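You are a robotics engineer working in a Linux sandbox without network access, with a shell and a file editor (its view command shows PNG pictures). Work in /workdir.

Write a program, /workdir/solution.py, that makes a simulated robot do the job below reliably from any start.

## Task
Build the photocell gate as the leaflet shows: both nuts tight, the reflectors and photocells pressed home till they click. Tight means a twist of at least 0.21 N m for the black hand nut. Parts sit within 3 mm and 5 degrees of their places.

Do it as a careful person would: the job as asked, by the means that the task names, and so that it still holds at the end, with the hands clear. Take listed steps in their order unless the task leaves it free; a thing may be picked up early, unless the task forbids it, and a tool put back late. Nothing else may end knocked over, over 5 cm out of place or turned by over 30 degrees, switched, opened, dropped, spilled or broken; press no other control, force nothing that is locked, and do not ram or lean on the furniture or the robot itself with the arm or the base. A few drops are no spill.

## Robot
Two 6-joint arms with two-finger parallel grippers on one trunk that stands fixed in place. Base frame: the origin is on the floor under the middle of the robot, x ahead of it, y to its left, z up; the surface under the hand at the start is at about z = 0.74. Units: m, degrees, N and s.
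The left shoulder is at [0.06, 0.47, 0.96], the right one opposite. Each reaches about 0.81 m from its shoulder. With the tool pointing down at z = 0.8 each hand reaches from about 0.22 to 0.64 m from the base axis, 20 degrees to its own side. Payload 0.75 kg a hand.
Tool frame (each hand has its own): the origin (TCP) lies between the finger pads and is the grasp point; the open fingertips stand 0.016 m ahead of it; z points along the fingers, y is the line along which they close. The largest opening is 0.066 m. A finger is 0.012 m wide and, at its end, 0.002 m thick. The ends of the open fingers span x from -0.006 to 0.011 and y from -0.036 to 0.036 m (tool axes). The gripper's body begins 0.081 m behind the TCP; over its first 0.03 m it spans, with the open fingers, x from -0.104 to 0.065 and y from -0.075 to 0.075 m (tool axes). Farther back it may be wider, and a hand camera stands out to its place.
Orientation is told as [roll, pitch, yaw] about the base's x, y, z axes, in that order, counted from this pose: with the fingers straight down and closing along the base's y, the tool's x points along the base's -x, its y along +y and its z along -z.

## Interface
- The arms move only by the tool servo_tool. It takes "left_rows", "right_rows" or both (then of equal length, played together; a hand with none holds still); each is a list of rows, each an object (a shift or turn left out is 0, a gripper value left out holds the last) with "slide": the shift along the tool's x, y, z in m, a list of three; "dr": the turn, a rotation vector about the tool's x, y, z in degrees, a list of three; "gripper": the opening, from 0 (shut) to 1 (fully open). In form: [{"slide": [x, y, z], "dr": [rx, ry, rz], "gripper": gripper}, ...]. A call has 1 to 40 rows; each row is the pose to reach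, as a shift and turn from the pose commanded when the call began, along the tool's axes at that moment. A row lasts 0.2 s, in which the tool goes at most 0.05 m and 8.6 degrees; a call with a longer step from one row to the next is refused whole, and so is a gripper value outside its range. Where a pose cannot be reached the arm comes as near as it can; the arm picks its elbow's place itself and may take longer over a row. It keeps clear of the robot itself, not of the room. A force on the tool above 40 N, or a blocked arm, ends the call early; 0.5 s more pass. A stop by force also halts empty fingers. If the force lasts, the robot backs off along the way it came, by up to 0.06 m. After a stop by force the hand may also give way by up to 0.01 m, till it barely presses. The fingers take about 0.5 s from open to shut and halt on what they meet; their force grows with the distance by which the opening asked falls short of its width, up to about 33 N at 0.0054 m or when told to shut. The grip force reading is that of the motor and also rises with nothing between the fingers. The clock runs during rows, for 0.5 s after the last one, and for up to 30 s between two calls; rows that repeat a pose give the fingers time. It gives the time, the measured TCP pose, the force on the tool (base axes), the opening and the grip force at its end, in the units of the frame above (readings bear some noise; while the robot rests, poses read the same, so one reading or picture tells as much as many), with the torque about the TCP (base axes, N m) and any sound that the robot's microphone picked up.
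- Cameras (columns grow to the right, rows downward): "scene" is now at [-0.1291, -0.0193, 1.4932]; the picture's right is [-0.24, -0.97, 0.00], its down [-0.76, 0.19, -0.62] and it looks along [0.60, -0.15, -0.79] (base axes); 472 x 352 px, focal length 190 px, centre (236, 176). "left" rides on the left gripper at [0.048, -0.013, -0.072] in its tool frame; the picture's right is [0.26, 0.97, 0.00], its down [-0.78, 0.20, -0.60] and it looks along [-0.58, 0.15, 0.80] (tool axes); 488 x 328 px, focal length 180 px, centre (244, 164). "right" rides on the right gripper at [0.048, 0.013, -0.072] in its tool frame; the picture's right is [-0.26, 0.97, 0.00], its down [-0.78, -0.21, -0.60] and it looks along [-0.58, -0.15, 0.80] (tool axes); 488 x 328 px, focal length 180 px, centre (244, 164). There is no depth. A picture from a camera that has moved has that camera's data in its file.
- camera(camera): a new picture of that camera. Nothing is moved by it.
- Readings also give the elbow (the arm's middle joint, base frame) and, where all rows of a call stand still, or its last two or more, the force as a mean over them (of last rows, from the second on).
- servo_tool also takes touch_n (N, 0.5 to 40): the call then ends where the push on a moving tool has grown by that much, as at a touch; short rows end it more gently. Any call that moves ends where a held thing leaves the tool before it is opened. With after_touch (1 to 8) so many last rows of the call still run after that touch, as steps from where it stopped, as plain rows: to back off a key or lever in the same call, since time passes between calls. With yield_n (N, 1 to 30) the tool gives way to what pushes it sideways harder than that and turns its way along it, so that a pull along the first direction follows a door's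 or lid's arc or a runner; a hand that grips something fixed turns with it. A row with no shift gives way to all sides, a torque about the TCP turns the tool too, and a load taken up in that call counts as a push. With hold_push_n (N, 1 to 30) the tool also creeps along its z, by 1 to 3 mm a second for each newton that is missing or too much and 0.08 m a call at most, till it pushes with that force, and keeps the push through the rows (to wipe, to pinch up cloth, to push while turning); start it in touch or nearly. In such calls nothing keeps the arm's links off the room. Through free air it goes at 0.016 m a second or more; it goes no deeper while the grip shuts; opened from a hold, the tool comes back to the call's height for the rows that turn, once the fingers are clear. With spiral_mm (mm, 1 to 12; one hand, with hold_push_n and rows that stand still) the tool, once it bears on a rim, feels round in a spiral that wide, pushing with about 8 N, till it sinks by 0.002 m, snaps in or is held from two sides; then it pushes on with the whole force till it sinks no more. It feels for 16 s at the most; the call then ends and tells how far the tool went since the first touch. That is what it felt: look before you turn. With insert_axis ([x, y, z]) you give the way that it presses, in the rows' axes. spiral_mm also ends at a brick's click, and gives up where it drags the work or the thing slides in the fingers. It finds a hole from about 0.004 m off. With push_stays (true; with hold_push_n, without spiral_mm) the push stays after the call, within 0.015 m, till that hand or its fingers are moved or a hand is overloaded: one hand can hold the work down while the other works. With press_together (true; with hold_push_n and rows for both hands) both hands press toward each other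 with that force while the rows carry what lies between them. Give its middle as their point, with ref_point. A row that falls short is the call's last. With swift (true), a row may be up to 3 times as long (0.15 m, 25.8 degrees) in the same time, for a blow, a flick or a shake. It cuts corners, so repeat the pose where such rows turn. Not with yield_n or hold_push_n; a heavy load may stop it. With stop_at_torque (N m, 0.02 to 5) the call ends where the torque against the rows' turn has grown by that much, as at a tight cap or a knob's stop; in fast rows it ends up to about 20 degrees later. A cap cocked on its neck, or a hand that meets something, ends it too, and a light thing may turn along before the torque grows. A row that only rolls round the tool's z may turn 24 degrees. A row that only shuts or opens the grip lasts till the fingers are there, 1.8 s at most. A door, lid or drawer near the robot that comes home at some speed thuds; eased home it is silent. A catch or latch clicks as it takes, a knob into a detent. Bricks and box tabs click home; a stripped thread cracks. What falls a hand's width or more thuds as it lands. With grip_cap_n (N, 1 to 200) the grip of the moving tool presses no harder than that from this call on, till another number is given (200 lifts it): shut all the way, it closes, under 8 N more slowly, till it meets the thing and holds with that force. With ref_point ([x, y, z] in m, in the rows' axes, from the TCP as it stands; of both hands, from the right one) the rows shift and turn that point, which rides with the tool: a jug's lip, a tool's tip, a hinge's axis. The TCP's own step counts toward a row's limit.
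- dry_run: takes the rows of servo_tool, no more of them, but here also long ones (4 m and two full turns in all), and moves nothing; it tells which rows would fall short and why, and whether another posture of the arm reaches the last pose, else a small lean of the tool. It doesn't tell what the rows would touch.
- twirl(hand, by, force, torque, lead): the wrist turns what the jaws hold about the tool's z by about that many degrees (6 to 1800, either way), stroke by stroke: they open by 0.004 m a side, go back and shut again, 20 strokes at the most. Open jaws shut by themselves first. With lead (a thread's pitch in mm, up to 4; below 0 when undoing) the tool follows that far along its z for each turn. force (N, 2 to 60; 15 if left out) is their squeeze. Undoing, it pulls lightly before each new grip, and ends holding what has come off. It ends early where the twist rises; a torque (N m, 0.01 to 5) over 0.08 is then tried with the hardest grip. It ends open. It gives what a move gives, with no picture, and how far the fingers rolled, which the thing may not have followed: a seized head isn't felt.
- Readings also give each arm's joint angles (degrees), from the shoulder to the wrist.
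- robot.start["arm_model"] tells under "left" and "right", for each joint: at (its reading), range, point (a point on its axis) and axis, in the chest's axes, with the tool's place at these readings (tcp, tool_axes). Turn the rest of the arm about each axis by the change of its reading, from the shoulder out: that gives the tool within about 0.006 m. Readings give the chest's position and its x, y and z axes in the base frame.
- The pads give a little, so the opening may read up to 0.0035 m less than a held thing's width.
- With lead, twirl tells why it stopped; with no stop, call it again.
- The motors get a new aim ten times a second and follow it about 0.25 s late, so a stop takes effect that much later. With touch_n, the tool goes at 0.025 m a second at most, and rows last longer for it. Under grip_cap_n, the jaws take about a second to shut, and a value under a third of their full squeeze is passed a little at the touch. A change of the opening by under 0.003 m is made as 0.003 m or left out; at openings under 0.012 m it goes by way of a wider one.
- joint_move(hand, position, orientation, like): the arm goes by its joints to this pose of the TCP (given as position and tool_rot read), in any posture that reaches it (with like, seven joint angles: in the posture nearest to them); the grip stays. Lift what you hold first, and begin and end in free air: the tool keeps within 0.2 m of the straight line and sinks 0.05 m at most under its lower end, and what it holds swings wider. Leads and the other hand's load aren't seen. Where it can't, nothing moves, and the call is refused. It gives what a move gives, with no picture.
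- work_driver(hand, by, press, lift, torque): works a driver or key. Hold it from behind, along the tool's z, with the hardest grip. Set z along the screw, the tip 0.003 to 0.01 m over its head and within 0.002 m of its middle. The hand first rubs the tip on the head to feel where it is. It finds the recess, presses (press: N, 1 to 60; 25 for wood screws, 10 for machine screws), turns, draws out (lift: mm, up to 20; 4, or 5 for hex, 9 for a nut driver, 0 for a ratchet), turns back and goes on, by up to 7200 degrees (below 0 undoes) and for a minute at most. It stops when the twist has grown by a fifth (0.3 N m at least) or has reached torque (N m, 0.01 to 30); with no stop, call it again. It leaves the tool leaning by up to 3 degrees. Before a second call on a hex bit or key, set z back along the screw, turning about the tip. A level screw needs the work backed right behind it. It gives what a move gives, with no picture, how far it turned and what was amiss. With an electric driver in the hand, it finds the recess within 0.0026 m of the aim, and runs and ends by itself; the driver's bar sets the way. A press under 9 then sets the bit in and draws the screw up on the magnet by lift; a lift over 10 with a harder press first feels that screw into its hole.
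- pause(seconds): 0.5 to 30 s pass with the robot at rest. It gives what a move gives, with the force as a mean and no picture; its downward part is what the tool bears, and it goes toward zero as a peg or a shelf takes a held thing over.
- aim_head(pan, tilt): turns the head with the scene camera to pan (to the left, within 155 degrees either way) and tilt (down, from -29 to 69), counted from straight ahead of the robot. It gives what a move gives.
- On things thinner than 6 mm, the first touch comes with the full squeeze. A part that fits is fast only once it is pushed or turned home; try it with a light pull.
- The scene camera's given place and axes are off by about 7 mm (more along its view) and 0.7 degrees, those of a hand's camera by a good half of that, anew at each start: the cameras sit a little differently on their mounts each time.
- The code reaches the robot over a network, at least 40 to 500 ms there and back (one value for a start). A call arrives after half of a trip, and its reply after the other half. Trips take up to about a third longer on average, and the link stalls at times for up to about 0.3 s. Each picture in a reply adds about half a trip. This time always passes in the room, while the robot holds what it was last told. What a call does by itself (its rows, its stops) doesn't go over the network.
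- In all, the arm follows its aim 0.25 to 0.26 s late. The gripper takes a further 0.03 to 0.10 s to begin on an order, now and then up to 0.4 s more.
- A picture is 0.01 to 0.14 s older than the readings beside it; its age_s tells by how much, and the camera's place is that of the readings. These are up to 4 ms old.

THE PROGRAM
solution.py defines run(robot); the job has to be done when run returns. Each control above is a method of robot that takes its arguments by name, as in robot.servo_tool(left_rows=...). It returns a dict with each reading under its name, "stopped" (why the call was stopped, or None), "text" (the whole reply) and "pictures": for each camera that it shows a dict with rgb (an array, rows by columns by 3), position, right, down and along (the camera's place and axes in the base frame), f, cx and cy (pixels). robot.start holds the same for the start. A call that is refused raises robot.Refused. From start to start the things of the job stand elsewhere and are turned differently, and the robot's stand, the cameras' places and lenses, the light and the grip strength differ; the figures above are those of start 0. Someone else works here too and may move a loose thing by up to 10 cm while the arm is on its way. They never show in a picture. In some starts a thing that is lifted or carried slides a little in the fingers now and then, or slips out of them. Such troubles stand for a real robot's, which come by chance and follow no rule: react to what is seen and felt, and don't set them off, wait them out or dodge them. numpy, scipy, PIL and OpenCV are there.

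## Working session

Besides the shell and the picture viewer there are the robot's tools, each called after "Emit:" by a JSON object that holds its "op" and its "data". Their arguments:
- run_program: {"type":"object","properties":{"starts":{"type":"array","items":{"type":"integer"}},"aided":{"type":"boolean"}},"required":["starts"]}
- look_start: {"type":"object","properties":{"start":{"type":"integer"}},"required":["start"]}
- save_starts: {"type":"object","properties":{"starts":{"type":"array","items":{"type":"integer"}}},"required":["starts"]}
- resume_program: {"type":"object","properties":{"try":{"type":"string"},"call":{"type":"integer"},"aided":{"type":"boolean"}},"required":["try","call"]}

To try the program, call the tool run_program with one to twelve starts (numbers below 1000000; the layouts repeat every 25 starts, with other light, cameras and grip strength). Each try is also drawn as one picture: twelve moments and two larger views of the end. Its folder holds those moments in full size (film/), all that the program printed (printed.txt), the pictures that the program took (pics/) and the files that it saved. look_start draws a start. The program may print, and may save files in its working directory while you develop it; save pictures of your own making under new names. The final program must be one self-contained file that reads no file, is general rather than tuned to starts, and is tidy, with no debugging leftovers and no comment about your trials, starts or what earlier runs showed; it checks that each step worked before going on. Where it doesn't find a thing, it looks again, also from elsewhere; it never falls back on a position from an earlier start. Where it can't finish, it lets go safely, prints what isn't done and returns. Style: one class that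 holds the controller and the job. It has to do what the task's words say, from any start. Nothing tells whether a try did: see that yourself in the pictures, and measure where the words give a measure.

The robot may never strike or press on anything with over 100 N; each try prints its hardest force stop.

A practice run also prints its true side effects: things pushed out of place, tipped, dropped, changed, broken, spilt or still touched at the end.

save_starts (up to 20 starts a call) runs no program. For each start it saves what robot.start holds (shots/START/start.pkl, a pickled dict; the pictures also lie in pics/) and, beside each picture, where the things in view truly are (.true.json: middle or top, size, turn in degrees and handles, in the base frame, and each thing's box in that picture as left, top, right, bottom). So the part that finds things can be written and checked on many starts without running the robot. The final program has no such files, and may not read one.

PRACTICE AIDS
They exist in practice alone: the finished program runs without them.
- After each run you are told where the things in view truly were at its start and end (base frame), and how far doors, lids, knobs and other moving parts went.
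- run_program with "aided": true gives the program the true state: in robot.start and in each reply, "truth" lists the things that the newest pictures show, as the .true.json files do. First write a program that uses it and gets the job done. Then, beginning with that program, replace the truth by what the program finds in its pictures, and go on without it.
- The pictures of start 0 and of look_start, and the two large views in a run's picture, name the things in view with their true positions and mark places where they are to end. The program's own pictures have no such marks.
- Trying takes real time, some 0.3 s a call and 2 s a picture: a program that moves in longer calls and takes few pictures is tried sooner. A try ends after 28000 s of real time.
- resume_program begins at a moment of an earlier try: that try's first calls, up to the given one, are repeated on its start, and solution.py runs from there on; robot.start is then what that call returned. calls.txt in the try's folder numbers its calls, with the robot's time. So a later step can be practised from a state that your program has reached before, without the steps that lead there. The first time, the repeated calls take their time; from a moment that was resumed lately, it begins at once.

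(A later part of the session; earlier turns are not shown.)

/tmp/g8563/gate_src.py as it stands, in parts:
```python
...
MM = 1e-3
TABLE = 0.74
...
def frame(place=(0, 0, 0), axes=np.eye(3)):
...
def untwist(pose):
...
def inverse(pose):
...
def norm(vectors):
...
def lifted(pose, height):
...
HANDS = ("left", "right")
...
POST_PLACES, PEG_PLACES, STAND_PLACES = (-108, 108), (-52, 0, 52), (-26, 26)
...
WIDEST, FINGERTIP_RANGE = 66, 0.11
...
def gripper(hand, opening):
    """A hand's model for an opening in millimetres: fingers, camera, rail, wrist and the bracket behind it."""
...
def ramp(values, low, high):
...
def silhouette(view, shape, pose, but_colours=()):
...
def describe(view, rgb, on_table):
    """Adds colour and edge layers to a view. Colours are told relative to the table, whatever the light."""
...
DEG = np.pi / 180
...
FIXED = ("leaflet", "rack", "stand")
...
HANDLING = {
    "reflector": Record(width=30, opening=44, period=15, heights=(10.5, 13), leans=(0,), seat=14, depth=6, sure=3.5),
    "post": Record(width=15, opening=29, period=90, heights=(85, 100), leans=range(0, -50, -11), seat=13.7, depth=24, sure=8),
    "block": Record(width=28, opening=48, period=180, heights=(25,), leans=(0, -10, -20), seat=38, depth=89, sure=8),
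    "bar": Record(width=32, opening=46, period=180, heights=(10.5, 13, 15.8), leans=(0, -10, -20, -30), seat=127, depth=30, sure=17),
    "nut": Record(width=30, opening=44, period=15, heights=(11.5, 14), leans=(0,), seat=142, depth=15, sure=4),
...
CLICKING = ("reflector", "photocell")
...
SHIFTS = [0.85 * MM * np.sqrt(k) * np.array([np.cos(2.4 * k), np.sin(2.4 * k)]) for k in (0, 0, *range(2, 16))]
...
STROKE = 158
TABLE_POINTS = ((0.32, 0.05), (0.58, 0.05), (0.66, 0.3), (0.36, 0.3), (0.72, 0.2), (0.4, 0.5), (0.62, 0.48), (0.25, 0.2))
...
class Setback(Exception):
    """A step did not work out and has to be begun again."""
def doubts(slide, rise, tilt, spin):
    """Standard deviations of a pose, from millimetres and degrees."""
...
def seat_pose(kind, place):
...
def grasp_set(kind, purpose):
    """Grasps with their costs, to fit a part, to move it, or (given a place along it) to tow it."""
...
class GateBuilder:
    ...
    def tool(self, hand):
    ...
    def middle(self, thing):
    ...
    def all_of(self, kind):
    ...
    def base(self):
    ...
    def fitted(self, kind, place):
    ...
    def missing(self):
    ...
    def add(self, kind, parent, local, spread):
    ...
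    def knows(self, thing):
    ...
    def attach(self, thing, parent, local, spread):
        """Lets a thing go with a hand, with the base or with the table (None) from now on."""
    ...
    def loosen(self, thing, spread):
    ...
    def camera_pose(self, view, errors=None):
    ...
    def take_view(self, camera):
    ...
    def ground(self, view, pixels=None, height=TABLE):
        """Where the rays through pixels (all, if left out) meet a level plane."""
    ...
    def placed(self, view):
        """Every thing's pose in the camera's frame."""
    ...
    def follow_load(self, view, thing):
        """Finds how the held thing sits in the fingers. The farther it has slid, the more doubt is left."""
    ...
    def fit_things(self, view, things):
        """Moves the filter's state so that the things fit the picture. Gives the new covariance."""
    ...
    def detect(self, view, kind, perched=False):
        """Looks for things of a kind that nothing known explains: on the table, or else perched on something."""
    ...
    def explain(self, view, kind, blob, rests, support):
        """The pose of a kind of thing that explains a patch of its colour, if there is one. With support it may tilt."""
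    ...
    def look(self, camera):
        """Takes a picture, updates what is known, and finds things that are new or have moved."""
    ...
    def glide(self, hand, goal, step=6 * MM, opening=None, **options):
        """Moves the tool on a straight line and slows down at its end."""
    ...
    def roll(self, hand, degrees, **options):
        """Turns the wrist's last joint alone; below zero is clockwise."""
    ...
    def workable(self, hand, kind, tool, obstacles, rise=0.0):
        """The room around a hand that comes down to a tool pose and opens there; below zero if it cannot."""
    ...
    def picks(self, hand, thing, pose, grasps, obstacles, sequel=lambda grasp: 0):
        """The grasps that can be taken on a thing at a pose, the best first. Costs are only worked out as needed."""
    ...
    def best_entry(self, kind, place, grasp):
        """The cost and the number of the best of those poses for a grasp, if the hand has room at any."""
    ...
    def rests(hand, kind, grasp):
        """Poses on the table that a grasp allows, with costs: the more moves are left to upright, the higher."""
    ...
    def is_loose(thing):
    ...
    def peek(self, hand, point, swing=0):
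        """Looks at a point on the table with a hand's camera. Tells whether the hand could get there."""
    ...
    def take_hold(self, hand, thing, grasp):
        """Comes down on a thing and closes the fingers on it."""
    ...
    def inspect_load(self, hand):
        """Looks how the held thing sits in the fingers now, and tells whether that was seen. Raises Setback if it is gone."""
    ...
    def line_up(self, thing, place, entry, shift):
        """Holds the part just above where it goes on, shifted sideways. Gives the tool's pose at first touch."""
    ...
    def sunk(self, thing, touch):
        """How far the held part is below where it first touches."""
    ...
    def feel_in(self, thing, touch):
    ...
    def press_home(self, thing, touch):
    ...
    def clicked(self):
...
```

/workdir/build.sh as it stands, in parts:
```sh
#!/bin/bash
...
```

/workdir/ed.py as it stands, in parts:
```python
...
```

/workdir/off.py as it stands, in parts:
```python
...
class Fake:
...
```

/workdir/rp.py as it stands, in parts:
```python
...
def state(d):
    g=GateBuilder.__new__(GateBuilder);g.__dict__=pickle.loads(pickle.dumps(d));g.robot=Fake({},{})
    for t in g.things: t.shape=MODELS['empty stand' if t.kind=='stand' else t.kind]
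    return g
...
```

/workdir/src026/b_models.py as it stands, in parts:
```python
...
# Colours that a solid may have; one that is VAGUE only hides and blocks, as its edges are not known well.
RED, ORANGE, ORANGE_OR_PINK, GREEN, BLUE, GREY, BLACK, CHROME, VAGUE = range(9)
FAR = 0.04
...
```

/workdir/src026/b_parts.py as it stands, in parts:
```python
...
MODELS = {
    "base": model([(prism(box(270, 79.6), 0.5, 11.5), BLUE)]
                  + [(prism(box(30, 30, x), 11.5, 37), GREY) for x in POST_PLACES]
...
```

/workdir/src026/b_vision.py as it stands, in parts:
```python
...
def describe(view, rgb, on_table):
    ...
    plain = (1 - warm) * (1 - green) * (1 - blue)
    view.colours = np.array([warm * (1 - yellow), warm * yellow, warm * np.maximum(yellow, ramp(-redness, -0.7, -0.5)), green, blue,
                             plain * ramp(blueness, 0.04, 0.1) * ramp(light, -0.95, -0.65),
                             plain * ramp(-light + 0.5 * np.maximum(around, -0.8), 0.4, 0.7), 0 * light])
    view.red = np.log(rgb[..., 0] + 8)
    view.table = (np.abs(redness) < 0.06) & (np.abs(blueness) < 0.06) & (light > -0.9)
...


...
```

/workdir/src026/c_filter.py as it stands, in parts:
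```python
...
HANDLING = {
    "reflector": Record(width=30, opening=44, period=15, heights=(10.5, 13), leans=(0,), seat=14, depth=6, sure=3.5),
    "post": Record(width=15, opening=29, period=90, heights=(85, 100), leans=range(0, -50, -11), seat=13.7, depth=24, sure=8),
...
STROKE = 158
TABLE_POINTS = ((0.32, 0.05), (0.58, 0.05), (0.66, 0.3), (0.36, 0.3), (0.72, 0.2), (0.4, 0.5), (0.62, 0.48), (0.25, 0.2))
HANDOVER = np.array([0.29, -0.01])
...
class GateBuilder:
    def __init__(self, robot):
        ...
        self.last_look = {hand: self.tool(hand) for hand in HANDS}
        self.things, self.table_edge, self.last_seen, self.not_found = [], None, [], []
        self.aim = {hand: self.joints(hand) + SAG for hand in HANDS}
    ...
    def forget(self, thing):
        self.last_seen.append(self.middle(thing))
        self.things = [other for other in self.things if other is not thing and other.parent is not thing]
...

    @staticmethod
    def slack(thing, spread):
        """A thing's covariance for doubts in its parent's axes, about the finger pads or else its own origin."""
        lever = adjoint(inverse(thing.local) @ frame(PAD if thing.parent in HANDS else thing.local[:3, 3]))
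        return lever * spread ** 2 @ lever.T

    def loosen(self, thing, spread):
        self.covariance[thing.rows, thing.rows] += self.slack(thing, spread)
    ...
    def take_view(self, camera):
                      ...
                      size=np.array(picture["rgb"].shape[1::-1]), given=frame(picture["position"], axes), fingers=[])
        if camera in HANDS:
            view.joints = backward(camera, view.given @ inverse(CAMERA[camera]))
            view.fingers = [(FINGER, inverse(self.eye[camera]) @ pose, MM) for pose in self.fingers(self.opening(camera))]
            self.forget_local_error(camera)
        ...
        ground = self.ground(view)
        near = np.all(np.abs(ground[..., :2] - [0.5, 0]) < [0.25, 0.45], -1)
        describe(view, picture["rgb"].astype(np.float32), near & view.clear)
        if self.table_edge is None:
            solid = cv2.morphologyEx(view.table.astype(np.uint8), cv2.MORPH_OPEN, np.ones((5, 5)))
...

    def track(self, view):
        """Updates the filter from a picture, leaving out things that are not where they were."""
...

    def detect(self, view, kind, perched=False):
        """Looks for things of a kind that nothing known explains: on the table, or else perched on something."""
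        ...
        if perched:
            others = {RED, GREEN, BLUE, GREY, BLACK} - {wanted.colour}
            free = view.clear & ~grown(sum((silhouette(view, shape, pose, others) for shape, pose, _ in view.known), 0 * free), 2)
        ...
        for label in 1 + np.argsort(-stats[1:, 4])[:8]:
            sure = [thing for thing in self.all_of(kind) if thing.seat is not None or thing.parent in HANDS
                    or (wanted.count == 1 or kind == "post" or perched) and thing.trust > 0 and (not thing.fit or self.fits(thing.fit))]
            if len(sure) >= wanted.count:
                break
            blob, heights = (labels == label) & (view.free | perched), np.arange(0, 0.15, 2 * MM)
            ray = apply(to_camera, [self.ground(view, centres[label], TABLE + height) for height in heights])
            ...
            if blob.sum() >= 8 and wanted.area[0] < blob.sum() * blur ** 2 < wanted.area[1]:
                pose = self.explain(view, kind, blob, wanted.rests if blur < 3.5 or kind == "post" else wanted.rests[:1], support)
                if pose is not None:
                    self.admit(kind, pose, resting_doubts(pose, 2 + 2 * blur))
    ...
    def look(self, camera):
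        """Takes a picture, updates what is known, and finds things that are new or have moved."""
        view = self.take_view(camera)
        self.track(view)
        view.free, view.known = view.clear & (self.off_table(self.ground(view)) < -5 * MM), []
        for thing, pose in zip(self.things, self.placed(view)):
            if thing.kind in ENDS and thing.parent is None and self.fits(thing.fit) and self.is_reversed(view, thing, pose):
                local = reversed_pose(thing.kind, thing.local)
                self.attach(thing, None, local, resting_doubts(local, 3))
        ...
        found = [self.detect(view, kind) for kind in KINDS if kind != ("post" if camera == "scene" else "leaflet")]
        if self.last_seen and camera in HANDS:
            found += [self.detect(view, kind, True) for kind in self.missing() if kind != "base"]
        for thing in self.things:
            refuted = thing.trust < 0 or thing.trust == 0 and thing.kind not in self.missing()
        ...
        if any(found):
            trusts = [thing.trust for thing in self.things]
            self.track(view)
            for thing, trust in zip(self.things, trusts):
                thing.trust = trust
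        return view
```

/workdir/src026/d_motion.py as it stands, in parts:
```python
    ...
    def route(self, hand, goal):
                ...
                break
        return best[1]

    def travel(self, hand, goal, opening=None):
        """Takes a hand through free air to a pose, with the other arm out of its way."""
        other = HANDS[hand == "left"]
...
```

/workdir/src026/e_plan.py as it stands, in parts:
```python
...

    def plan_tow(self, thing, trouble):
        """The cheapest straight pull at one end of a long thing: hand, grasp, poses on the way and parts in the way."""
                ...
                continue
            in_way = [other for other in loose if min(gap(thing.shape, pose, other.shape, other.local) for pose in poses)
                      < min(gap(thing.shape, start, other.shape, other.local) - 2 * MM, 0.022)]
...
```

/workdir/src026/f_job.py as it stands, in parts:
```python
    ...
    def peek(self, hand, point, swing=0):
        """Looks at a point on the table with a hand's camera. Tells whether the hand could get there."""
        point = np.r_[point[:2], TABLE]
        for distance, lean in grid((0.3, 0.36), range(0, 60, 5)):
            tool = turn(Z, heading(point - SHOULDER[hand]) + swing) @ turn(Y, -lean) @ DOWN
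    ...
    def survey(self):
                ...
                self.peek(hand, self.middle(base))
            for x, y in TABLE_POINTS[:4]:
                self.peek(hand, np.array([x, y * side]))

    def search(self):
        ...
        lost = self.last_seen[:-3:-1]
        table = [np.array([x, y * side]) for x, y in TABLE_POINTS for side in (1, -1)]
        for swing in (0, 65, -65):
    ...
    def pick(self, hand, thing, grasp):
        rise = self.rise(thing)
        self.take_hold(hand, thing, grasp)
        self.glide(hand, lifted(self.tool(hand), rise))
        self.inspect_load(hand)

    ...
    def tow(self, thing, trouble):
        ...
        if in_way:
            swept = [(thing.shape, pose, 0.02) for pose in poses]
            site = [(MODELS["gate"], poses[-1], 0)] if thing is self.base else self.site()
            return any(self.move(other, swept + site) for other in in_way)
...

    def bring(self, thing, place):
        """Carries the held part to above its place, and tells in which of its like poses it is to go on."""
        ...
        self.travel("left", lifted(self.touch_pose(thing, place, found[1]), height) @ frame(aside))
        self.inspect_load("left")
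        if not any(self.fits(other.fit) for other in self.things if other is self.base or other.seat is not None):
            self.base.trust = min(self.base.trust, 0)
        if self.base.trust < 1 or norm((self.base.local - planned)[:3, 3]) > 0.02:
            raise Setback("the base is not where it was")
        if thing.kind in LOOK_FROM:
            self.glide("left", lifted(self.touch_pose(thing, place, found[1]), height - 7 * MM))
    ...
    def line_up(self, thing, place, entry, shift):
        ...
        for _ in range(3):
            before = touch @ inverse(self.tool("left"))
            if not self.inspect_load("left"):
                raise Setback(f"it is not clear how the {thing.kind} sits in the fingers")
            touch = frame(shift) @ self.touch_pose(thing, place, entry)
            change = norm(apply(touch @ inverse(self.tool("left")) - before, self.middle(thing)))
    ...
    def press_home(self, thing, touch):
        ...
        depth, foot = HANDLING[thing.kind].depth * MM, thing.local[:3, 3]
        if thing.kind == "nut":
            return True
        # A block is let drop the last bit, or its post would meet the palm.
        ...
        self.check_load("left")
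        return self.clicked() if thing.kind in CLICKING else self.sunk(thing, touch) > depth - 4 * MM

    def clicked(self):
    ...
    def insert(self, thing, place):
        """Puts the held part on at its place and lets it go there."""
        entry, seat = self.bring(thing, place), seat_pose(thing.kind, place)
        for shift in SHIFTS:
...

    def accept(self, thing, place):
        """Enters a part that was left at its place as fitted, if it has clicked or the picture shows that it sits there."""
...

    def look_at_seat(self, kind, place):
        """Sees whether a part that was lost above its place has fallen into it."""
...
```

View /tmp/m.jpg

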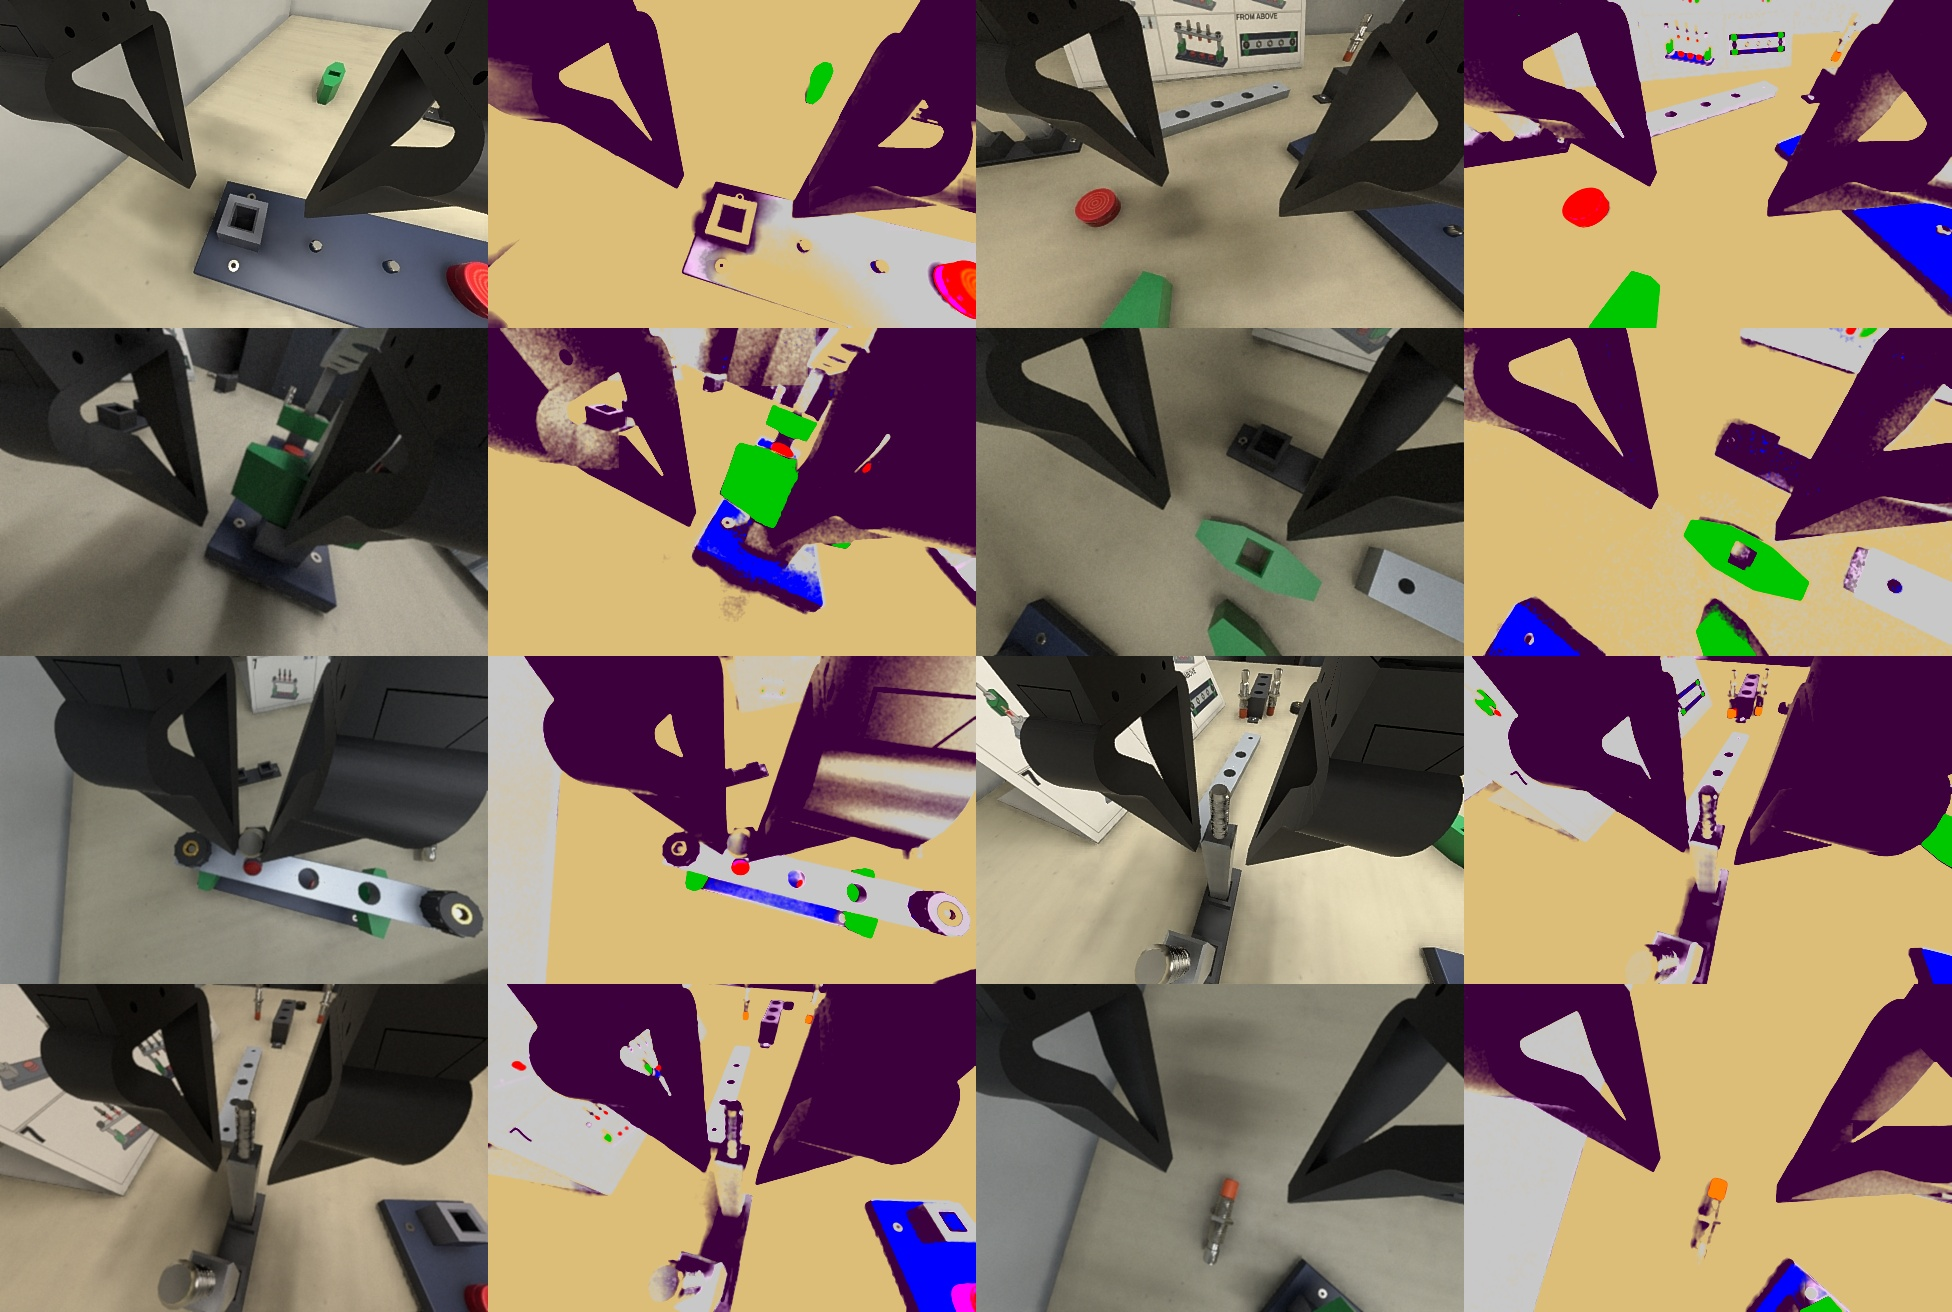

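```bash
cd /workdir; export OMP_NUM_THREADS=1 OPENBLAS_NUM_THREADS=1; python3 - <<'E'
from ed import *
sub(M,"RED, ORANGE, ORANGE_OR_PINK, GREEN, BLUE, GREY, BLACK, CHROME, VAGUE = range(9)","RED, ORANGE, ORANGE_OR_PINK, GREEN, BLUE, BLUE_OR_BLACK, GREY, BLACK, CHROME, VAGUE = range(10)")
sub(PA,"prism(box(270, 79.6), 0.5, 11.5), BLUE)","prism(box(270, 79.6), 0.5, 11.5), BLUE_OR_BLACK)")
between(V,"    view.colours = np.array(","    view.red =",'''    grey = plain * ramp(blueness, 0.04, 0.1) * ramp(light, -0.95, -0.65)
    black = plain * ramp(-light + 0.5 * np.maximum(around, -0.8), 0.4, 0.7)
    pink = warm * ramp(-redness, -0.7, -0.5)
    view.colours = np.array([warm * (1 - yellow), warm * yellow, np.maximum(warm * yellow, pink), green, blue, blue + black,
                             grey, black, 0 * light])
''')
sub(F,'''        near = np.all(np.abs(ground[..., :2] - [0.5, 0]) < [0.25, 0.45], -1)
        describe(view, picture["rgb"].astype(np.float32), near & view.clear)
''','''        near = np.all(np.abs(ground[..., :2] - [0.5, 0.05]) < [0.27, 0.52], -1) & view.clear
        for thing, pose in zip(self.things, self.placed(view)):
            near &= silhouette(view, thing.shape, pose) == 0
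        describe(view, picture["rgb"].astype(np.float32), near)
''')
sub(F,"others = {RED, GREEN, BLUE, GREY, BLACK} - {wanted.colour}","others = {RED, GREEN, BLUE_OR_BLACK, GREY, BLACK} - {wanted.colour}")
between(F,"    def track(self, view):","    def detect(",'''    def snapshot(self):
        return self.errors, self.covariance.copy(), [(thing, thing.local) for thing in self.things]

    def go_back(self, errors, covariance, poses):
        self.errors, self.covariance = errors, covariance.copy()
        for thing, pose in poses:
            thing.local = pose

    def track(self, view):
        """Updates the filter from a picture, leaving out things that are not where they were."""
        camera = self.camera_pose(view)
        view.lever = np.transpose([untwist(inverse(camera) @ self.camera_pose(view, self.errors[view.camera] + 1e-6 * step)) / 1e-6
                                   for step in np.eye(len(self.errors[view.camera]))])
        for thing in self.things:
            thing.fit = None
            if self.is_loose(thing):
                self.loosen(thing, doubts(0.15, 0, 0, 0.1))
            elif thing.parent == view.camera:
                self.follow_load(view, thing)
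        things = [thing for thing in self.things if thing.kind != "leaflet"
                  and (thing.parent not in HANDS or thing.parent == view.camera)]
        before = self.snapshot()
        while True:
            covariance = self.fit_things(view, things)
            if not any(thing.fit and not self.fits(thing.fit) for thing in things):
                break
            things = [thing for thing in things if self.fits(thing.fit)]
            self.go_back(*before)
        self.covariance = covariance

    def refit(self, view, thing):
        """Looks whether a long thing that fits poorly has been nudged, or taken one hole off. Tells whether it has."""
        group = [other for other in self.things if (other is thing or other.parent is thing) and other.fit]
        fits, before = [other.fit for other in group], self.snapshot()

        def match():
            return np.average([other.fit.match for other in group], weights=[other.fit.size for other in group])

        least = match() + 0.15 if sum(fit.size for fit in fits) > 15 else 1
        for shift in () if least > 0.98 else PEG_PLACES if thing.kind == "bar" else (0,):
            thing.local = thing.local @ frame(X * shift * MM)
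            self.loosen(thing, doubts(6, 0, 0, 3))
            self.fit_things(view, group)
            if match() > max(least, 0.75) and sum(other.fit.size - 0.7 * fit.size for other, fit in zip(group, fits)) > 0:
                return True
            self.go_back(*before)
        for other, fit in zip(group, fits):
            other.fit = fit
        return False

    def update_trust(self):
        for thing in self.things:
            if thing.fit and thing.fit.share > 0.5 and thing.fit.size > 10 and thing.seat is None and thing.parent not in HANDS:
                gone = thing.fit.fill < 0.15 and thing.fit.match < 0.35
                thing.trust = min(thing.trust + (1 if self.fits(thing.fit) else -2 if gone else -1), 3)

    @staticmethod
    def fits(fit):
        """Tells whether a fit shows a thing: by its edges and its colour, or by very good edges, as metal mirrors the table."""
        return fit is not None and (fit.match > 0.45 and fit.fill > 0.25 or fit.match > 0.72 and fit.size > 10)

''')
sub(F,'''            sure = [thing for thing in self.all_of(kind) if thing.seat is not None or thing.parent in HANDS
                    or (wanted.count == 1 or kind == "post" or perched) and thing.trust > 0 and (not thing.fit or self.fits(thing.fit))]
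            if len(sure) >= wanted.count:
                break
''','''            # A further one of a kind is only looked for upright, where someone may have moved one.
            sure = sum(thing.seat is not None or thing.parent in HANDS for thing in self.all_of(kind))
            complete = wanted.count <= sum(thing.trust > 0 and (not thing.fit or self.fits(thing.fit)) for thing in self.all_of(kind))
            if sure == wanted.count or complete and (wanted.count == 1 or kind == "post" or perched):
                break
''')
sub(F,'''                pose = self.explain(view, kind, blob, wanted.rests if blur < 3.5 or kind == "post" else wanted.rests[:1], support)
''','''                rests = wanted.rests[:1] if complete or blur > 3.5 and kind != "post" else wanted.rests
                pose = self.explain(view, kind, blob, rests, support)
''')
between(F,"        view = self.take_view(camera)\n        self.track(view)","        view.free, view.known",'''        view = self.take_view(camera)
        self.track(view)
        if any([self.refit(view, thing) for thing in self.things if thing.kind in ("base", "bar") and thing.parent is None]):
            self.track(view)
        self.update_trust()
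''')
sub(F,'''        if self.last_seen and camera in HANDS:
            found += [self.detect(view, kind, True) for kind in self.missing() if kind != "base"]
''','''        if camera in HANDS:
            found += [self.detect(view, kind, True) for kind in self.missing() if kind in self.lifted_kinds]
''')
sub(F,'''            trusts = [thing.trust for thing in self.things]
            self.track(view)
            for thing, trust in zip(self.things, trusts):
                thing.trust = trust
''','''            self.track(view)
''')
sub(F,"self.things, self.table_edge, self.last_seen, self.not_found = [], None, [], []","self.things, self.table_edge, self.last_seen, self.not_found, self.lifted_kinds = [], None, [], [], set()")
sub(F,"self.last_seen.append(self.middle(thing))","self.last_seen.append(np.r_[self.middle(thing)[:2], TABLE])")
sub(F,"heights=(10.5, 13), leans=(0,), seat=14","heights=(12.3, 14), leans=(0,), seat=14")
sub(F,"TABLE_POINTS = ((0.32, 0.05), (0.58, 0.05), (0.66, 0.3), (0.36, 0.3), (0.72, 0.2), (0.4, 0.5), (0.62, 0.48), (0.25, 0.2))",
"TABLE_POINTS = [np.array([x, y, TABLE]) for x, y in (\n    (0.32, 0.05), (0.58, 0.05), (0.66, 0.3), (0.36, 0.3), (0.72, 0.2), (0.4, 0.5), (0.62, 0.48), (0.25, 0.2))]")
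sub(J,'''        """Looks at a point on the table with a hand's camera. Tells whether the hand could get there."""
        point = np.r_[point[:2], TABLE]
''','''        """Looks at a point with a hand's camera. Tells whether the hand could get there."""
''')
sub(J,'''            for x, y in TABLE_POINTS[:4]:
                self.peek(hand, np.array([x, y * side]))''','''            for point in TABLE_POINTS[:4]:
                self.peek(hand, point * [1, side, 1])''')
sub(J,"table = [np.array([x, y * side]) for x, y in TABLE_POINTS for side in (1, -1)]","table = [point * [1, side, 1] for point in TABLE_POINTS for side in (1, -1)]")
sub(J,'''        self.take_hold(hand, thing, grasp)
        self.glide(hand, lifted(self.tool(hand), rise))''','''        self.take_hold(hand, thing, grasp)
        self.lifted_kinds.add(thing.kind)
        self.glide(hand, lifted(self.tool(hand), rise))''')
# the gate has to be seen whenever a part is lined up
sub(J,'''        self.inspect_load("left")
        if not any(self.fits(other.fit) for other in self.things if other is self.base or other.seat is not None):
            self.base.trust = min(self.base.trust, 0)
        if self.base.trust < 1 or norm((self.base.local - planned)[:3, 3]) > 0.02:
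            raise Setback("the base is not where it was")
''','''        self.inspect_load("left")
        self.confirm_base(planned)
''')
sub(J,'''    def bring(self, thing, place):''','''    def confirm_base(self, planned):
        """Raises Setback unless the last picture showed the base, or what is built on it, near a planned pose."""
        if not any(self.fits(other.fit) for other in self.things if other is self.base or other.seat is not None):
            self.base.trust = min(self.base.trust, 0)
        if self.base.trust < 1 or norm((self.base.local - planned)[:3, 3]) > 0.02:
            raise Setback("the base is not where it was")

    def bring(self, thing, place):''')
sub(J,'''            before = touch @ inverse(self.tool("left"))
            if not self.inspect_load("left"):
                raise Setback(f"it is not clear how the {thing.kind} sits in the fingers")
''','''            before, planned = touch @ inverse(self.tool("left")), self.base.local
            if not self.inspect_load("left"):
                raise Setback(f"it is not clear how the {thing.kind} sits in the fingers")
            self.confirm_base(planned)
''')
sub(J,'''        return self.clicked() if thing.kind in CLICKING else self.sunk(thing, touch) > depth - 4 * MM
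''','''        # A post that sticks halfway rights itself and drops once it is let go.
        enough = depth / 2 if thing.kind == "post" else depth - 4 * MM
        return self.clicked() if thing.kind in CLICKING else self.sunk(thing, touch) > enough
''')
between(J,"        entry, seat = self.bring(thing, place)","        if thing.kind == \"nut\":\n            self.roll(\"left\", -STROKE",'''        entry, seat, patience = self.bring(thing, place), seat_pose(thing.kind, place), len(SHIFTS)
        for shift in SHIFTS:
            touch = self.line_up(thing, place, entry, self.base.local[:3, :2] @ shift)
            if not self.best_entry(thing.kind, place, inverse(thing.local)):
                raise Setback(f"the {thing.kind} has slid too far in the fingers")
            entered = self.feel_in(thing, touch)
            if entered and self.press_home(thing, touch):
                break
            self.glide("left", lifted(self.tool("left"), self.sunk(thing, touch) + 0.01), 4 * MM)
            self.loosen(self.base, doubts(0.7, 0, 0, 0.4))
            patience -= 6 if entered else 1
            if patience <= 0:
                raise Setback(f"the {thing.kind} does not go on")
''')
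between(J,"    def accept(self, thing, place):","    def look_at_seat",'''    def sits(self, thing, seat):
        """Tells whether a part that was left at its seat has clicked, or else is seen to sit there."""
        if thing.kind in CLICKING:
            return self.clicked()
        error = untwist(inverse(seat) @ thing.local)
        home = error[2] < 2.5 * MM and norm(error[:2]) < 3 * MM and norm(error[3:]) < 4.5 * DEG
        return self.knows(thing) and self.fits(thing.fit) and (home or thing.kind == "nut")

    def accept(self, thing, place):
        """Enters a part that was left at its place as fitted. In doubt it is looked at from other sides."""
        seat = seat_pose(thing.kind, place)
        for swing in (0, 50, -50):
            if self.knows(thing) and not self.sits(thing, seat):
                self.loosen(thing, doubts(0.5, 2, 1, 1))
                self.peek("left", self.middle(thing), swing)
        if not self.sits(thing, seat):
            raise Setback(f"the {thing.kind} does not sit well")
        if thing.kind == "nut":
            self.attach(thing, self.base, lifted(seat, (thing.local - seat)[2, 3]), doubts(0.6, 2, 0.3, 1))
        else:
            self.attach(thing, self.base, seat, doubts(0.6, 0.4, 0.4, 1))
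        thing.seat, thing.trust = place, 3

''')
# towing: what the hand would brush is in the way too
between(PL,"            in_way = [other for other in loose if min(gap(thing","        return best[1]\n\n    @staticmethod\n    def is_loose",'''            in_way = self.grazed(thing.shape, poses, loose, 0.022)
            obstacles = self.obstacles(thing, *in_way)
            for hand in HANDS if cost + 0.7 * len(in_way) < best[0] else ():
                for more, grasp in islice(self.picks(hand, thing, start, grasp_set(thing.kind, end), obstacles), 6):
                    tools, total = [pose @ grasp for pose in poses], cost + 0.3 * more + 0.7 * len(in_way)
                    if total < best[0] and all(self.workable(hand, thing.kind, tool, fixed) > 0 for tool in tools[::-2]):
                        rest = [other for other in loose if not any(other is blocker for blocker in in_way)]
                        brushed = self.grazed(gripper(hand, HANDLING[thing.kind].opening), tools, rest, 0.015)
                        best = min(best, (total + 0.7 * len(brushed), (hand, grasp, poses, in_way + brushed)),
                                   key=lambda option: option[0])
''')
sub(PL,'''    def plan_tow(self, thing, trouble):''','''    @staticmethod
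    def grazed(shape, poses, things, margin):
        """The things that a shape comes within a margin of on its way, and nearer than it starts."""
        return [thing for thing in things if min(gap(shape, pose, thing.shape, thing.local) for pose in poses)
                < min(gap(shape, poses[0], thing.shape, thing.local) - 2 * MM, margin)]

    def plan_tow(self, thing, trouble):''')
sub(J,'''            swept = [(thing.shape, pose, 0.02) for pose in poses]
''','''            swept = [(thing.shape, pose, 0.02) for pose in poses] + [(gripper(hand, WIDEST), pose @ grasp, 0) for pose in poses]
''')
E
grep -n "BLUE" src/*.py | cut -c1-170; sed -n 30,70p src/b_models.py; ./build.sh
```

```text
src/b_models.py:4:RED, ORANGE, ORANGE_OR_PINK, GREEN, BLUE, BLUE_OR_BLACK, GREY, BLACK, CHROME, VAGUE = range(10)
src/b_parts.py:7:    "base": model([(prism(box(270, 79.6), 0.5, 11.5), BLUE_OR_BLACK)]
src/b_parts.py:25:    "gate": model([(prism(box(270, 80), 0, 68), BLUE), (prism(box(252, 32), 68, 160), GREY)], step=6 * MM),
src/c_filter.py:12:    "base": Record(count=1, colour=BLUE, spot=(0, 0, 12), area=(3000, 35000), rests=[(UPRIGHT, 180)]),
src/c_filter.py:437:            others = {RED, GREEN, BLUE_OR_BLACK, GREY, BLACK} - {wanted.colour}
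    def edge(start, end, face, other_face, crease, colour):
        length = norm(end - start)
        count = max(1, round(length / step + 0.013))
        samples.extend(np.r_[start + (end - start) * (k + 0.5) / count, unit(end - start), face, other_face,
                             length / count, crease, colour] for k in range(count))

    for points, colour in solids:
        hull = ConvexHull(np.array(points) * MM)
        planes.append(np.unique(hull.equations.round(7), axis=0))
        corners.append(hull.points)
        for facet, neighbours in enumerate(hull.neighbors):
            for k, other in enumerate(neighbours):
                a, b = hull.equations[[facet, other], :3]
                if other > facet and a @ b < 0.9999 and colour != VAGUE:
                    edge(*hull.points[np.delete(hull.simplices[facet], k)], a, b, a @ b < 0.75 and not rounded, colour)
    for outline, height in rims:
        points = np.c_[outline, np.full(len(outline), height)] * MM
        for start, end in zip(points, np.roll(points, -1, 0)):
            edge(start, end, Z, np.cross(Z, unit(end - start)), 2, CHROME)
    samples = np.array(samples)
    points = np.vstack(corners)
    middles = np.array([c.mean(0) for c in corners])
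    probes = np.vstack([points, samples[:, :3]])
    return Record(points=samples[:, :3], along=samples[:, 3:6], face=samples[:, 6:9], other_face=samples[:, 9:12],
                  length=samples[:, 12], crease=samples[:, 13], colour=samples[:, 14].astype(int),
                  planes=np.array([np.resize(faces, (max(map(len, planes)), 4)) for faces in planes]),
                  corners=corners, colours=[colour for _, colour in solids], middles=middles,
                  radii=np.array([norm(c - m).max() for c, m in zip(corners, middles)]),
                  middle=(points.min(0) + points.max(0)) / 2, half=np.ptp(points, axis=0) / 2,
                  radius=norm(np.ptp(points, axis=0)) / 2, hull=points[ConvexHull(points).vertices],
                  probes=probes[np.unique(np.round(probes / (6 * MM)), axis=0, return_index=True)[1]])


def gap(shape, pose, other, other_pose):
    """Roughly the distance between two models, up to FAR; below zero where they overlap."""
    least, between = FAR, inverse(other_pose) @ pose
    if norm(apply(between, shape.middle) - other.middle) < shape.radius + other.radius + FAR:
        for solid, points in ((other, apply(between, shape.probes)), (shape, apply(inverse(between), other.probes))):
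            points = points[np.all(np.abs(points - solid.middle) < solid.half + FAR, 1)]
            if len(points):
                least = min(least, (solid.planes[..., :3] @ points.T + solid.planes[..., 3:]).max(1).min())
built
```

```bash
cd /workdir; export OMP_NUM_THREADS=1 OPENBLAS_NUM_THREADS=1; python3 - <<'E'
from ed import *
sub('rp.py',"g.robot=Fake({},{})\n","g.robot=Fake({},{});g.__dict__.setdefault('lifted_kinds',set())\n")
E
cat > rl.py <<'E'
# re-run every logged look from its logged state with the present code
from rp import *
def errs(g,things):
    T=[t for t in g.truth if t['name'] in NAME];ds={}
    for t in things:
        c=[np.array(x['centre']) for x in T if NAME[x['name']]==t.kind]
        if c and t.kind not in FIXED: ds[id(t)]=min(c,key=lambda c:norm(c-g.middle(t)))-g.middle(t)
    good=[d for d in ds.values() if norm(d)<.04];off=np.median(good,0) if good else 0
    return {k:norm(d-off)*1e3 for k,d in ds.items()}
for run in sys.argv[1:]:
    print('==',run,flush=True);rej=0;tot=0;t0=time.time();L=looks(run)
    for n in L:
        g=at(run,n);old=list(g.things);e0=errs(g,old);hit=[]
        g.refit=lambda v,t,f=g.refit:(lambda r:(r and hit.append(t),r)[1])(f(v,t))
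        g.look(g.cam);e=errs(g,g.things)
        for t in hit: print(' ',n,'refit',t.kind,'%.0f -> %.0f'%(e0.get(id(t),-1),e.get(id(t),-1)),t.fit and '%.2f'%t.fit.match)
        for t in g.things:
            if t.kind in FIXED: continue
            new=not any(t is o for o in old);er=e.get(id(t),999)
            if new and er>15: print(' ',n,'PHANTOM',t.kind,P(g.pose(t)),'%.0f'%er,t.fit and '%.2f %.2f'%(t.fit.match,t.fit.fill))
            if t.fit and t.fit.size>15 and er<8:
                tot+=1
                if not g.fits(t.fit): rej+=1;print(' ',n,'rejected',t.kind,'%.0f'%er,'%.2f %.2f %.0f'%(t.fit.match,t.fit.fill,t.fit.size))
            if t.fit and t.fit.size>15 and 15<er<999 and g.fits(t.fit) and not new: print(' ',n,'wrong',t.kind,'%.0f'%er,'%.2f %.2f %.0f'%(t.fit.match,t.fit.fill,t.fit.size))
    print('  rejected',rej,'of',tot,'%.2fs a look'%((time.time()-t0)/len(L)),flush=True);replies.cache_clear()
E
(python3 rl.py 026_start{42,36,41,26,40,43} > /tmp/a.txt 2>&1 &  python3 rl.py 026_start{37,44,45,46,47,48} > /tmp/b.txt 2>&1; wait); cat /tmp/a.txt /tmp/b.txt | awk '{k=$2" "$3; if(k==p){c++; if(c<3)print} else {if(c>=3)print "    ... "c+1" times";c=0;print}; p=k}' | cut -c1-120
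```

```text
== 026_start42
  6 PHANTOM nut (810,-313,740 y0 t0) 225 0.63 0.67
  14 PHANTOM nut (702,-288,740 y0 t0) 147 0.62 0.51
  16 wrong photocell 23 0.49 0.50 19
  19 refit bar 4 -> 4 1.00
  23 refit bar 50 -> 4 0.99
  25 refit bar 50 -> 3 1.00
    ... 5 times
  30 wrong photocell 23 0.71 0.38 23
  33 refit bar 50 -> 4 0.99
  35 refit bar 50 -> 3 1.00
  37 refit bar 50 -> 3 0.99
  39 wrong bar 50 0.87 0.93 136
  43 wrong bar 50 1.00 0.94 76
  89 refit bar 50 -> 2 1.00
  91 refit bar 50 -> 2 1.00
  95 refit bar 50 -> 2 1.00
  97 wrong bar 50 0.86 0.89 93
  99 wrong bar 50 0.88 0.90 90
  110 refit bar 50 -> 2 0.98
  114 refit bar 50 -> 2 0.94
  114 wrong photocell 22 0.64 0.50 26
  128 wrong bar 50 0.49 0.38 58
  140 wrong bar 51 0.82 0.78 104
  142 wrong bar 51 0.83 0.80 104
  155 refit bar 51 -> 1 0.96
  173 wrong bar 51 0.50 0.38 53
  188 refit bar 51 -> 3 0.96
  190 refit bar 51 -> 3 0.95
  203 refit bar 51 -> 2 0.96
  208 wrong bar 51 0.58 0.55 57
  217 wrong bar 49 0.63 0.55 145
  219 wrong bar 49 0.61 0.54 151
  234 refit base 3 -> 4 0.94
  234 wrong bar 50 0.61 0.54 152
  246 refit base 5 -> 6 0.90
  246 wrong bar 51 0.61 0.51 147
  252 refit base 7 -> 6 0.91
  252 wrong bar 51 0.58 0.48 131
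  266 refit base 7 -> 6 0.89
  266 wrong bar 51 0.60 0.51 136
  281 refit base 7 -> 6 0.89
  281 wrong bar 51 0.60 0.53 139
  283 refit base 7 -> 6 0.92
  283 wrong bar 50 0.57 0.51 124
  292 refit base 7 -> 6 0.88
  292 wrong bar 50 0.56 0.50 121
  295 refit base 7 -> 6 0.94
  295 wrong bar 50 0.49 0.43 98
  304 refit base 7 -> 6 0.91
  304 wrong bar 50 0.52 0.46 104
  306 refit base 7 -> 5 0.96
  308 refit base 7 -> 5 0.97
  317 refit base 7 -> 6 0.95
    ... 10 times
  381 PHANTOM nut (621,151,740 y0 t0) 442 0.55 0.43
  387 refit base 7 -> 6 0.97
  405 refit base 7 -> 5 0.98
  409 refit base 7 -> 6 0.96
  409 wrong nut 438 0.56 0.32 20
  419 refit base 7 -> 5 0.97
  419 wrong nut 438 0.61 0.37 18
  425 refit base 7 -> 5 0.98
  435 refit base 7 -> 3 0.95
  438 refit base 5 -> 4 0.98
    ... 4 times
  470 wrong bar 49 0.83 0.74 94
  473 wrong bar 49 0.72 0.64 107
  475 wrong bar 48 0.49 0.43 26
  477 refit base 5 -> 4 0.97
  477 refit bar 48 -> 3 0.99
  480 refit bar 49 -> 4 0.96
  486 refit bar 49 -> 4 0.99
  488 refit base 6 -> 3 0.95
  490 refit base 6 -> 5 0.95
  490 refit bar 48 -> 3 1.00
  491 refit base 6 -> 5 0.95
  491 refit bar 48 -> 4 0.99
  496 rejected base 6 0.26 0.40 37
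  496 wrong bar 48 0.61 0.57 108
  498 refit base 6 -> 3 0.97
  498 refit bar 48 -> 4 0.98
  501 refit bar 48 -> 3 0.99
  501 wrong photocell 27 0.77 0.39 24
  505 refit base 6 -> 4 0.94
  507 refit base 6 -> 4 0.94
  507 wrong bar 48 0.53 0.48 69
  509 refit base 6 -> 3 0.97
  512 wrong bar 49 0.83 0.89 68
  512 wrong nut 135 0.56 0.56 19
  515 wrong bar 49 0.60 0.59 112
  517 refit base 5 -> 3 1.00
  517 refit bar 49 -> 4 1.00
  520 refit bar 49 -> 4 0.97
  522 refit base 5 -> 3 0.98
  525 refit base 5 -> 4 0.91
  525 refit bar 49 -> 3 0.98
  528 refit bar 49 -> 4 1.00
  531 refit base 5 -> 3 1.00
  531 wrong bar 49 0.91 0.93 82
  534 refit bar 49 -> 4 1.00
  537 wrong bar 49 0.87 0.87 41
  537 wrong nut 136 0.66 0.64 19
  540 refit base 5 -> 3 1.00
  540 refit bar 49 -> 3 0.99
  543 refit bar 49 -> 4 0.95
  546 refit bar 49 -> 4 1.00
  549 wrong bar 49 0.88 0.93 139
  552 refit base 5 -> 2 0.90
  564 refit base 5 -> 3 0.96
  564 wrong bar 49 0.90 0.91 53
  567 refit base 5 -> 5 0.80
  567 refit bar 49 -> 4 0.95
  570 refit base 5 -> 5 1.00
  570 refit bar 49 -> 3 1.00
  572 refit base 5 -> 3 0.93
  572 wrong bar 49 0.66 0.57 87
  575 refit base 5 -> 5 0.92
  575 refit bar 50 -> 2 0.96
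  577 refit base 4 -> 3 0.94
  577 refit bar 49 -> 3 0.98
  580 refit base 4 -> 4 0.92
  580 refit bar 49 -> 4 1.00
  586 refit bar 49 -> 3 0.97
  590 refit base 5 -> 3 0.93
  590 wrong bar 49 0.46 0.42 93
  592 refit base 5 -> 4 0.96
  592 wrong bar 49 0.56 0.51 69
  594 refit base 5 -> 3 0.97
  597 refit bar 49 -> 3 0.99
  599 refit bar 49 -> 3 0.99
  601 refit base 5 -> 3 0.92
  601 refit bar 49 -> 3 0.99
  604 refit base 5 -> 3 0.94
  604 wrong bar 49 0.48 0.42 93
  606 refit base 5 -> 4 0.95
  606 wrong bar 49 0.56 0.51 69
  608 refit base 5 -> 3 0.94
  611 refit bar 49 -> 3 0.99
  613 refit bar 49 -> 3 0.98
  615 refit base 6 -> 4 0.92
  615 refit bar 48 -> 3 0.99
  618 refit base 5 -> 4 0.94
  618 wrong bar 48 0.48 0.44 92
  620 refit base 5 -> 4 0.96
  620 wrong bar 49 0.56 0.54 69
  622 refit base 6 -> 3 0.94
  625 refit bar 48 -> 3 0.99
  627 refit bar 48 -> 3 0.98
  629 refit base 6 -> 3 0.98
  629 refit bar 47 -> 3 0.99
  632 refit base 6 -> 4 0.94
  632 wrong bar 47 0.51 0.48 85
  634 refit base 6 -> 4 0.95
  634 refit bar 48 -> 2 0.99
  636 refit base 6 -> 3 0.95
  639 refit bar 47 -> 4 1.00
  641 refit bar 47 -> 3 0.96
  rejected 1 of 522 0.68s a look
== 026_start36
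  rejected 0 of 513 0.26s a look
== 026_start41
  208 rejected post 0 0.71 0.20 101
  277 wrong post 17 0.76 0.27 54
  291 wrong post 16 0.64 0.64 72
  rejected 1 of 432 0.34s a look
== 026_start26
  10 PHANTOM block (627,336,755 y48 t90) 20 0.83 0.90
  19 wrong block 19 0.49 0.46 19
  19 PHANTOM nut (682,-343,740 y0 t0) 66 0.59 0.30
  25 rejected base 0 0.23 0.81 20
  29 rejected base 1 0.34 0.88 22
  243 rejected bar 1 0.39 0.84 80
  426 wrong nut 146 0.96 0.72 16
  434 wrong nut 145 0.95 0.62 15
  442 wrong nut 144 0.94 0.59 16
    ... 6 times
  491 rejected base 1 0.39 0.69 126
  491 rejected post 6 0.25 0.50 36
  491 rejected reflector 1 0.35 0.49 16
  491 rejected block 4 0.33 0.63 92
  491 wrong nut 141 0.45 0.48 48
  493 rejected post 6 0.26 0.41 36
  493 rejected block 3 0.45 0.70 26
  493 rejected reflector 1 0.43 0.48 16
  493 rejected block 4 0.26 0.64 90
  495 wrong nut 143 0.46 0.50 54
  529 refit base 1 -> 0 0.94
  rejected 11 of 672 0.33s a look
== 026_start40
  6 PHANTOM nut (466,-170,740 y0 t0) 82 0.52 0.40
  187 rejected base 2 0.27 0.87 76
  223 rejected block 2 0.18 0.99 25
  244 rejected base 2 0.18 0.86 82
  244 wrong nut 392 0.74 0.44 18
  248 rejected base 2 0.18 0.91 76
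  283 rejected base 1 0.05 0.97 50
  285 refit base 1 -> 2 0.74
  289 rejected base 1 0.22 0.97 60
  308 rejected post 3 0.43 0.42 46
  311 rejected post 3 0.46 0.22 103
  313 rejected post 3 0.38 0.27 98
  rejected 9 of 766 0.32s a look
== 026_start43
  6 PHANTOM nut (508,-259,740 y-0 t0) 93 0.75 0.53
  96 PHANTOM nut (626,-414,740 y0 t0) 275 None
  100 refit base 4 -> 4 0.74
  129 rejected base 4 0.37 0.64 54
  193 PHANTOM nut (620,-417,740 y0 t0) 272 0.57 0.97
  417 PHANTOM nut (543,-429,740 y0 t0) 230 0.66 0.97
  512 rejected bar 1 0.07 0.82 17
  514 rejected bar 1 0.05 0.84 17
  rejected 3 of 943 0.29s a look
== 026_start37
  103 refit base 22 -> 1 0.91
  246 refit base 0 -> 0 0.97
  248 rejected post 1 0.41 0.87 38
  373 refit base 0 -> 1 0.88
  779 rejected photocell 2 0.33 0.50 18
  rejected 2 of 675 0.26s a look
== 026_start44
  10 PHANTOM photocell (421,-107,753 y109 t91) 45 0.87 0.66
  31 rejected base 1 0.36 0.95 69
  312 rejected post 3 0.40 0.29 49
  338 rejected base 1 0.35 0.98 57
  348 rejected post 3 0.30 0.84 19
  661 rejected photocell 2 0.45 0.50 51
  842 refit base 0 -> 0 0.97
  rejected 5 of 867 0.32s a look
== 026_start45
  10 wrong nut 130 0.71 0.65 19
  47 rejected base 1 0.43 0.89 37
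  326 rejected post 2 0.41 0.61 46
  738 rejected photocell 1 0.38 0.50 29
  rejected 3 of 608 0.28s a look
== 026_start46
  29 rejected base 3 0.37 0.57 60
  90 rejected base 4 0.40 0.97 50
  94 rejected base 5 0.43 0.94 72
    ... 15 times
  rejected 15 of 876 0.35s a look
== 026_start47
  31 rejected post 2 0.72 0.13 19
  343 rejected block 1 0.32 0.97 41
  rejected 2 of 641 0.30s a look
== 026_start48
  209 rejected base 1 0.11 0.82 62
  rejected 1 of 741 0.29s a look
```

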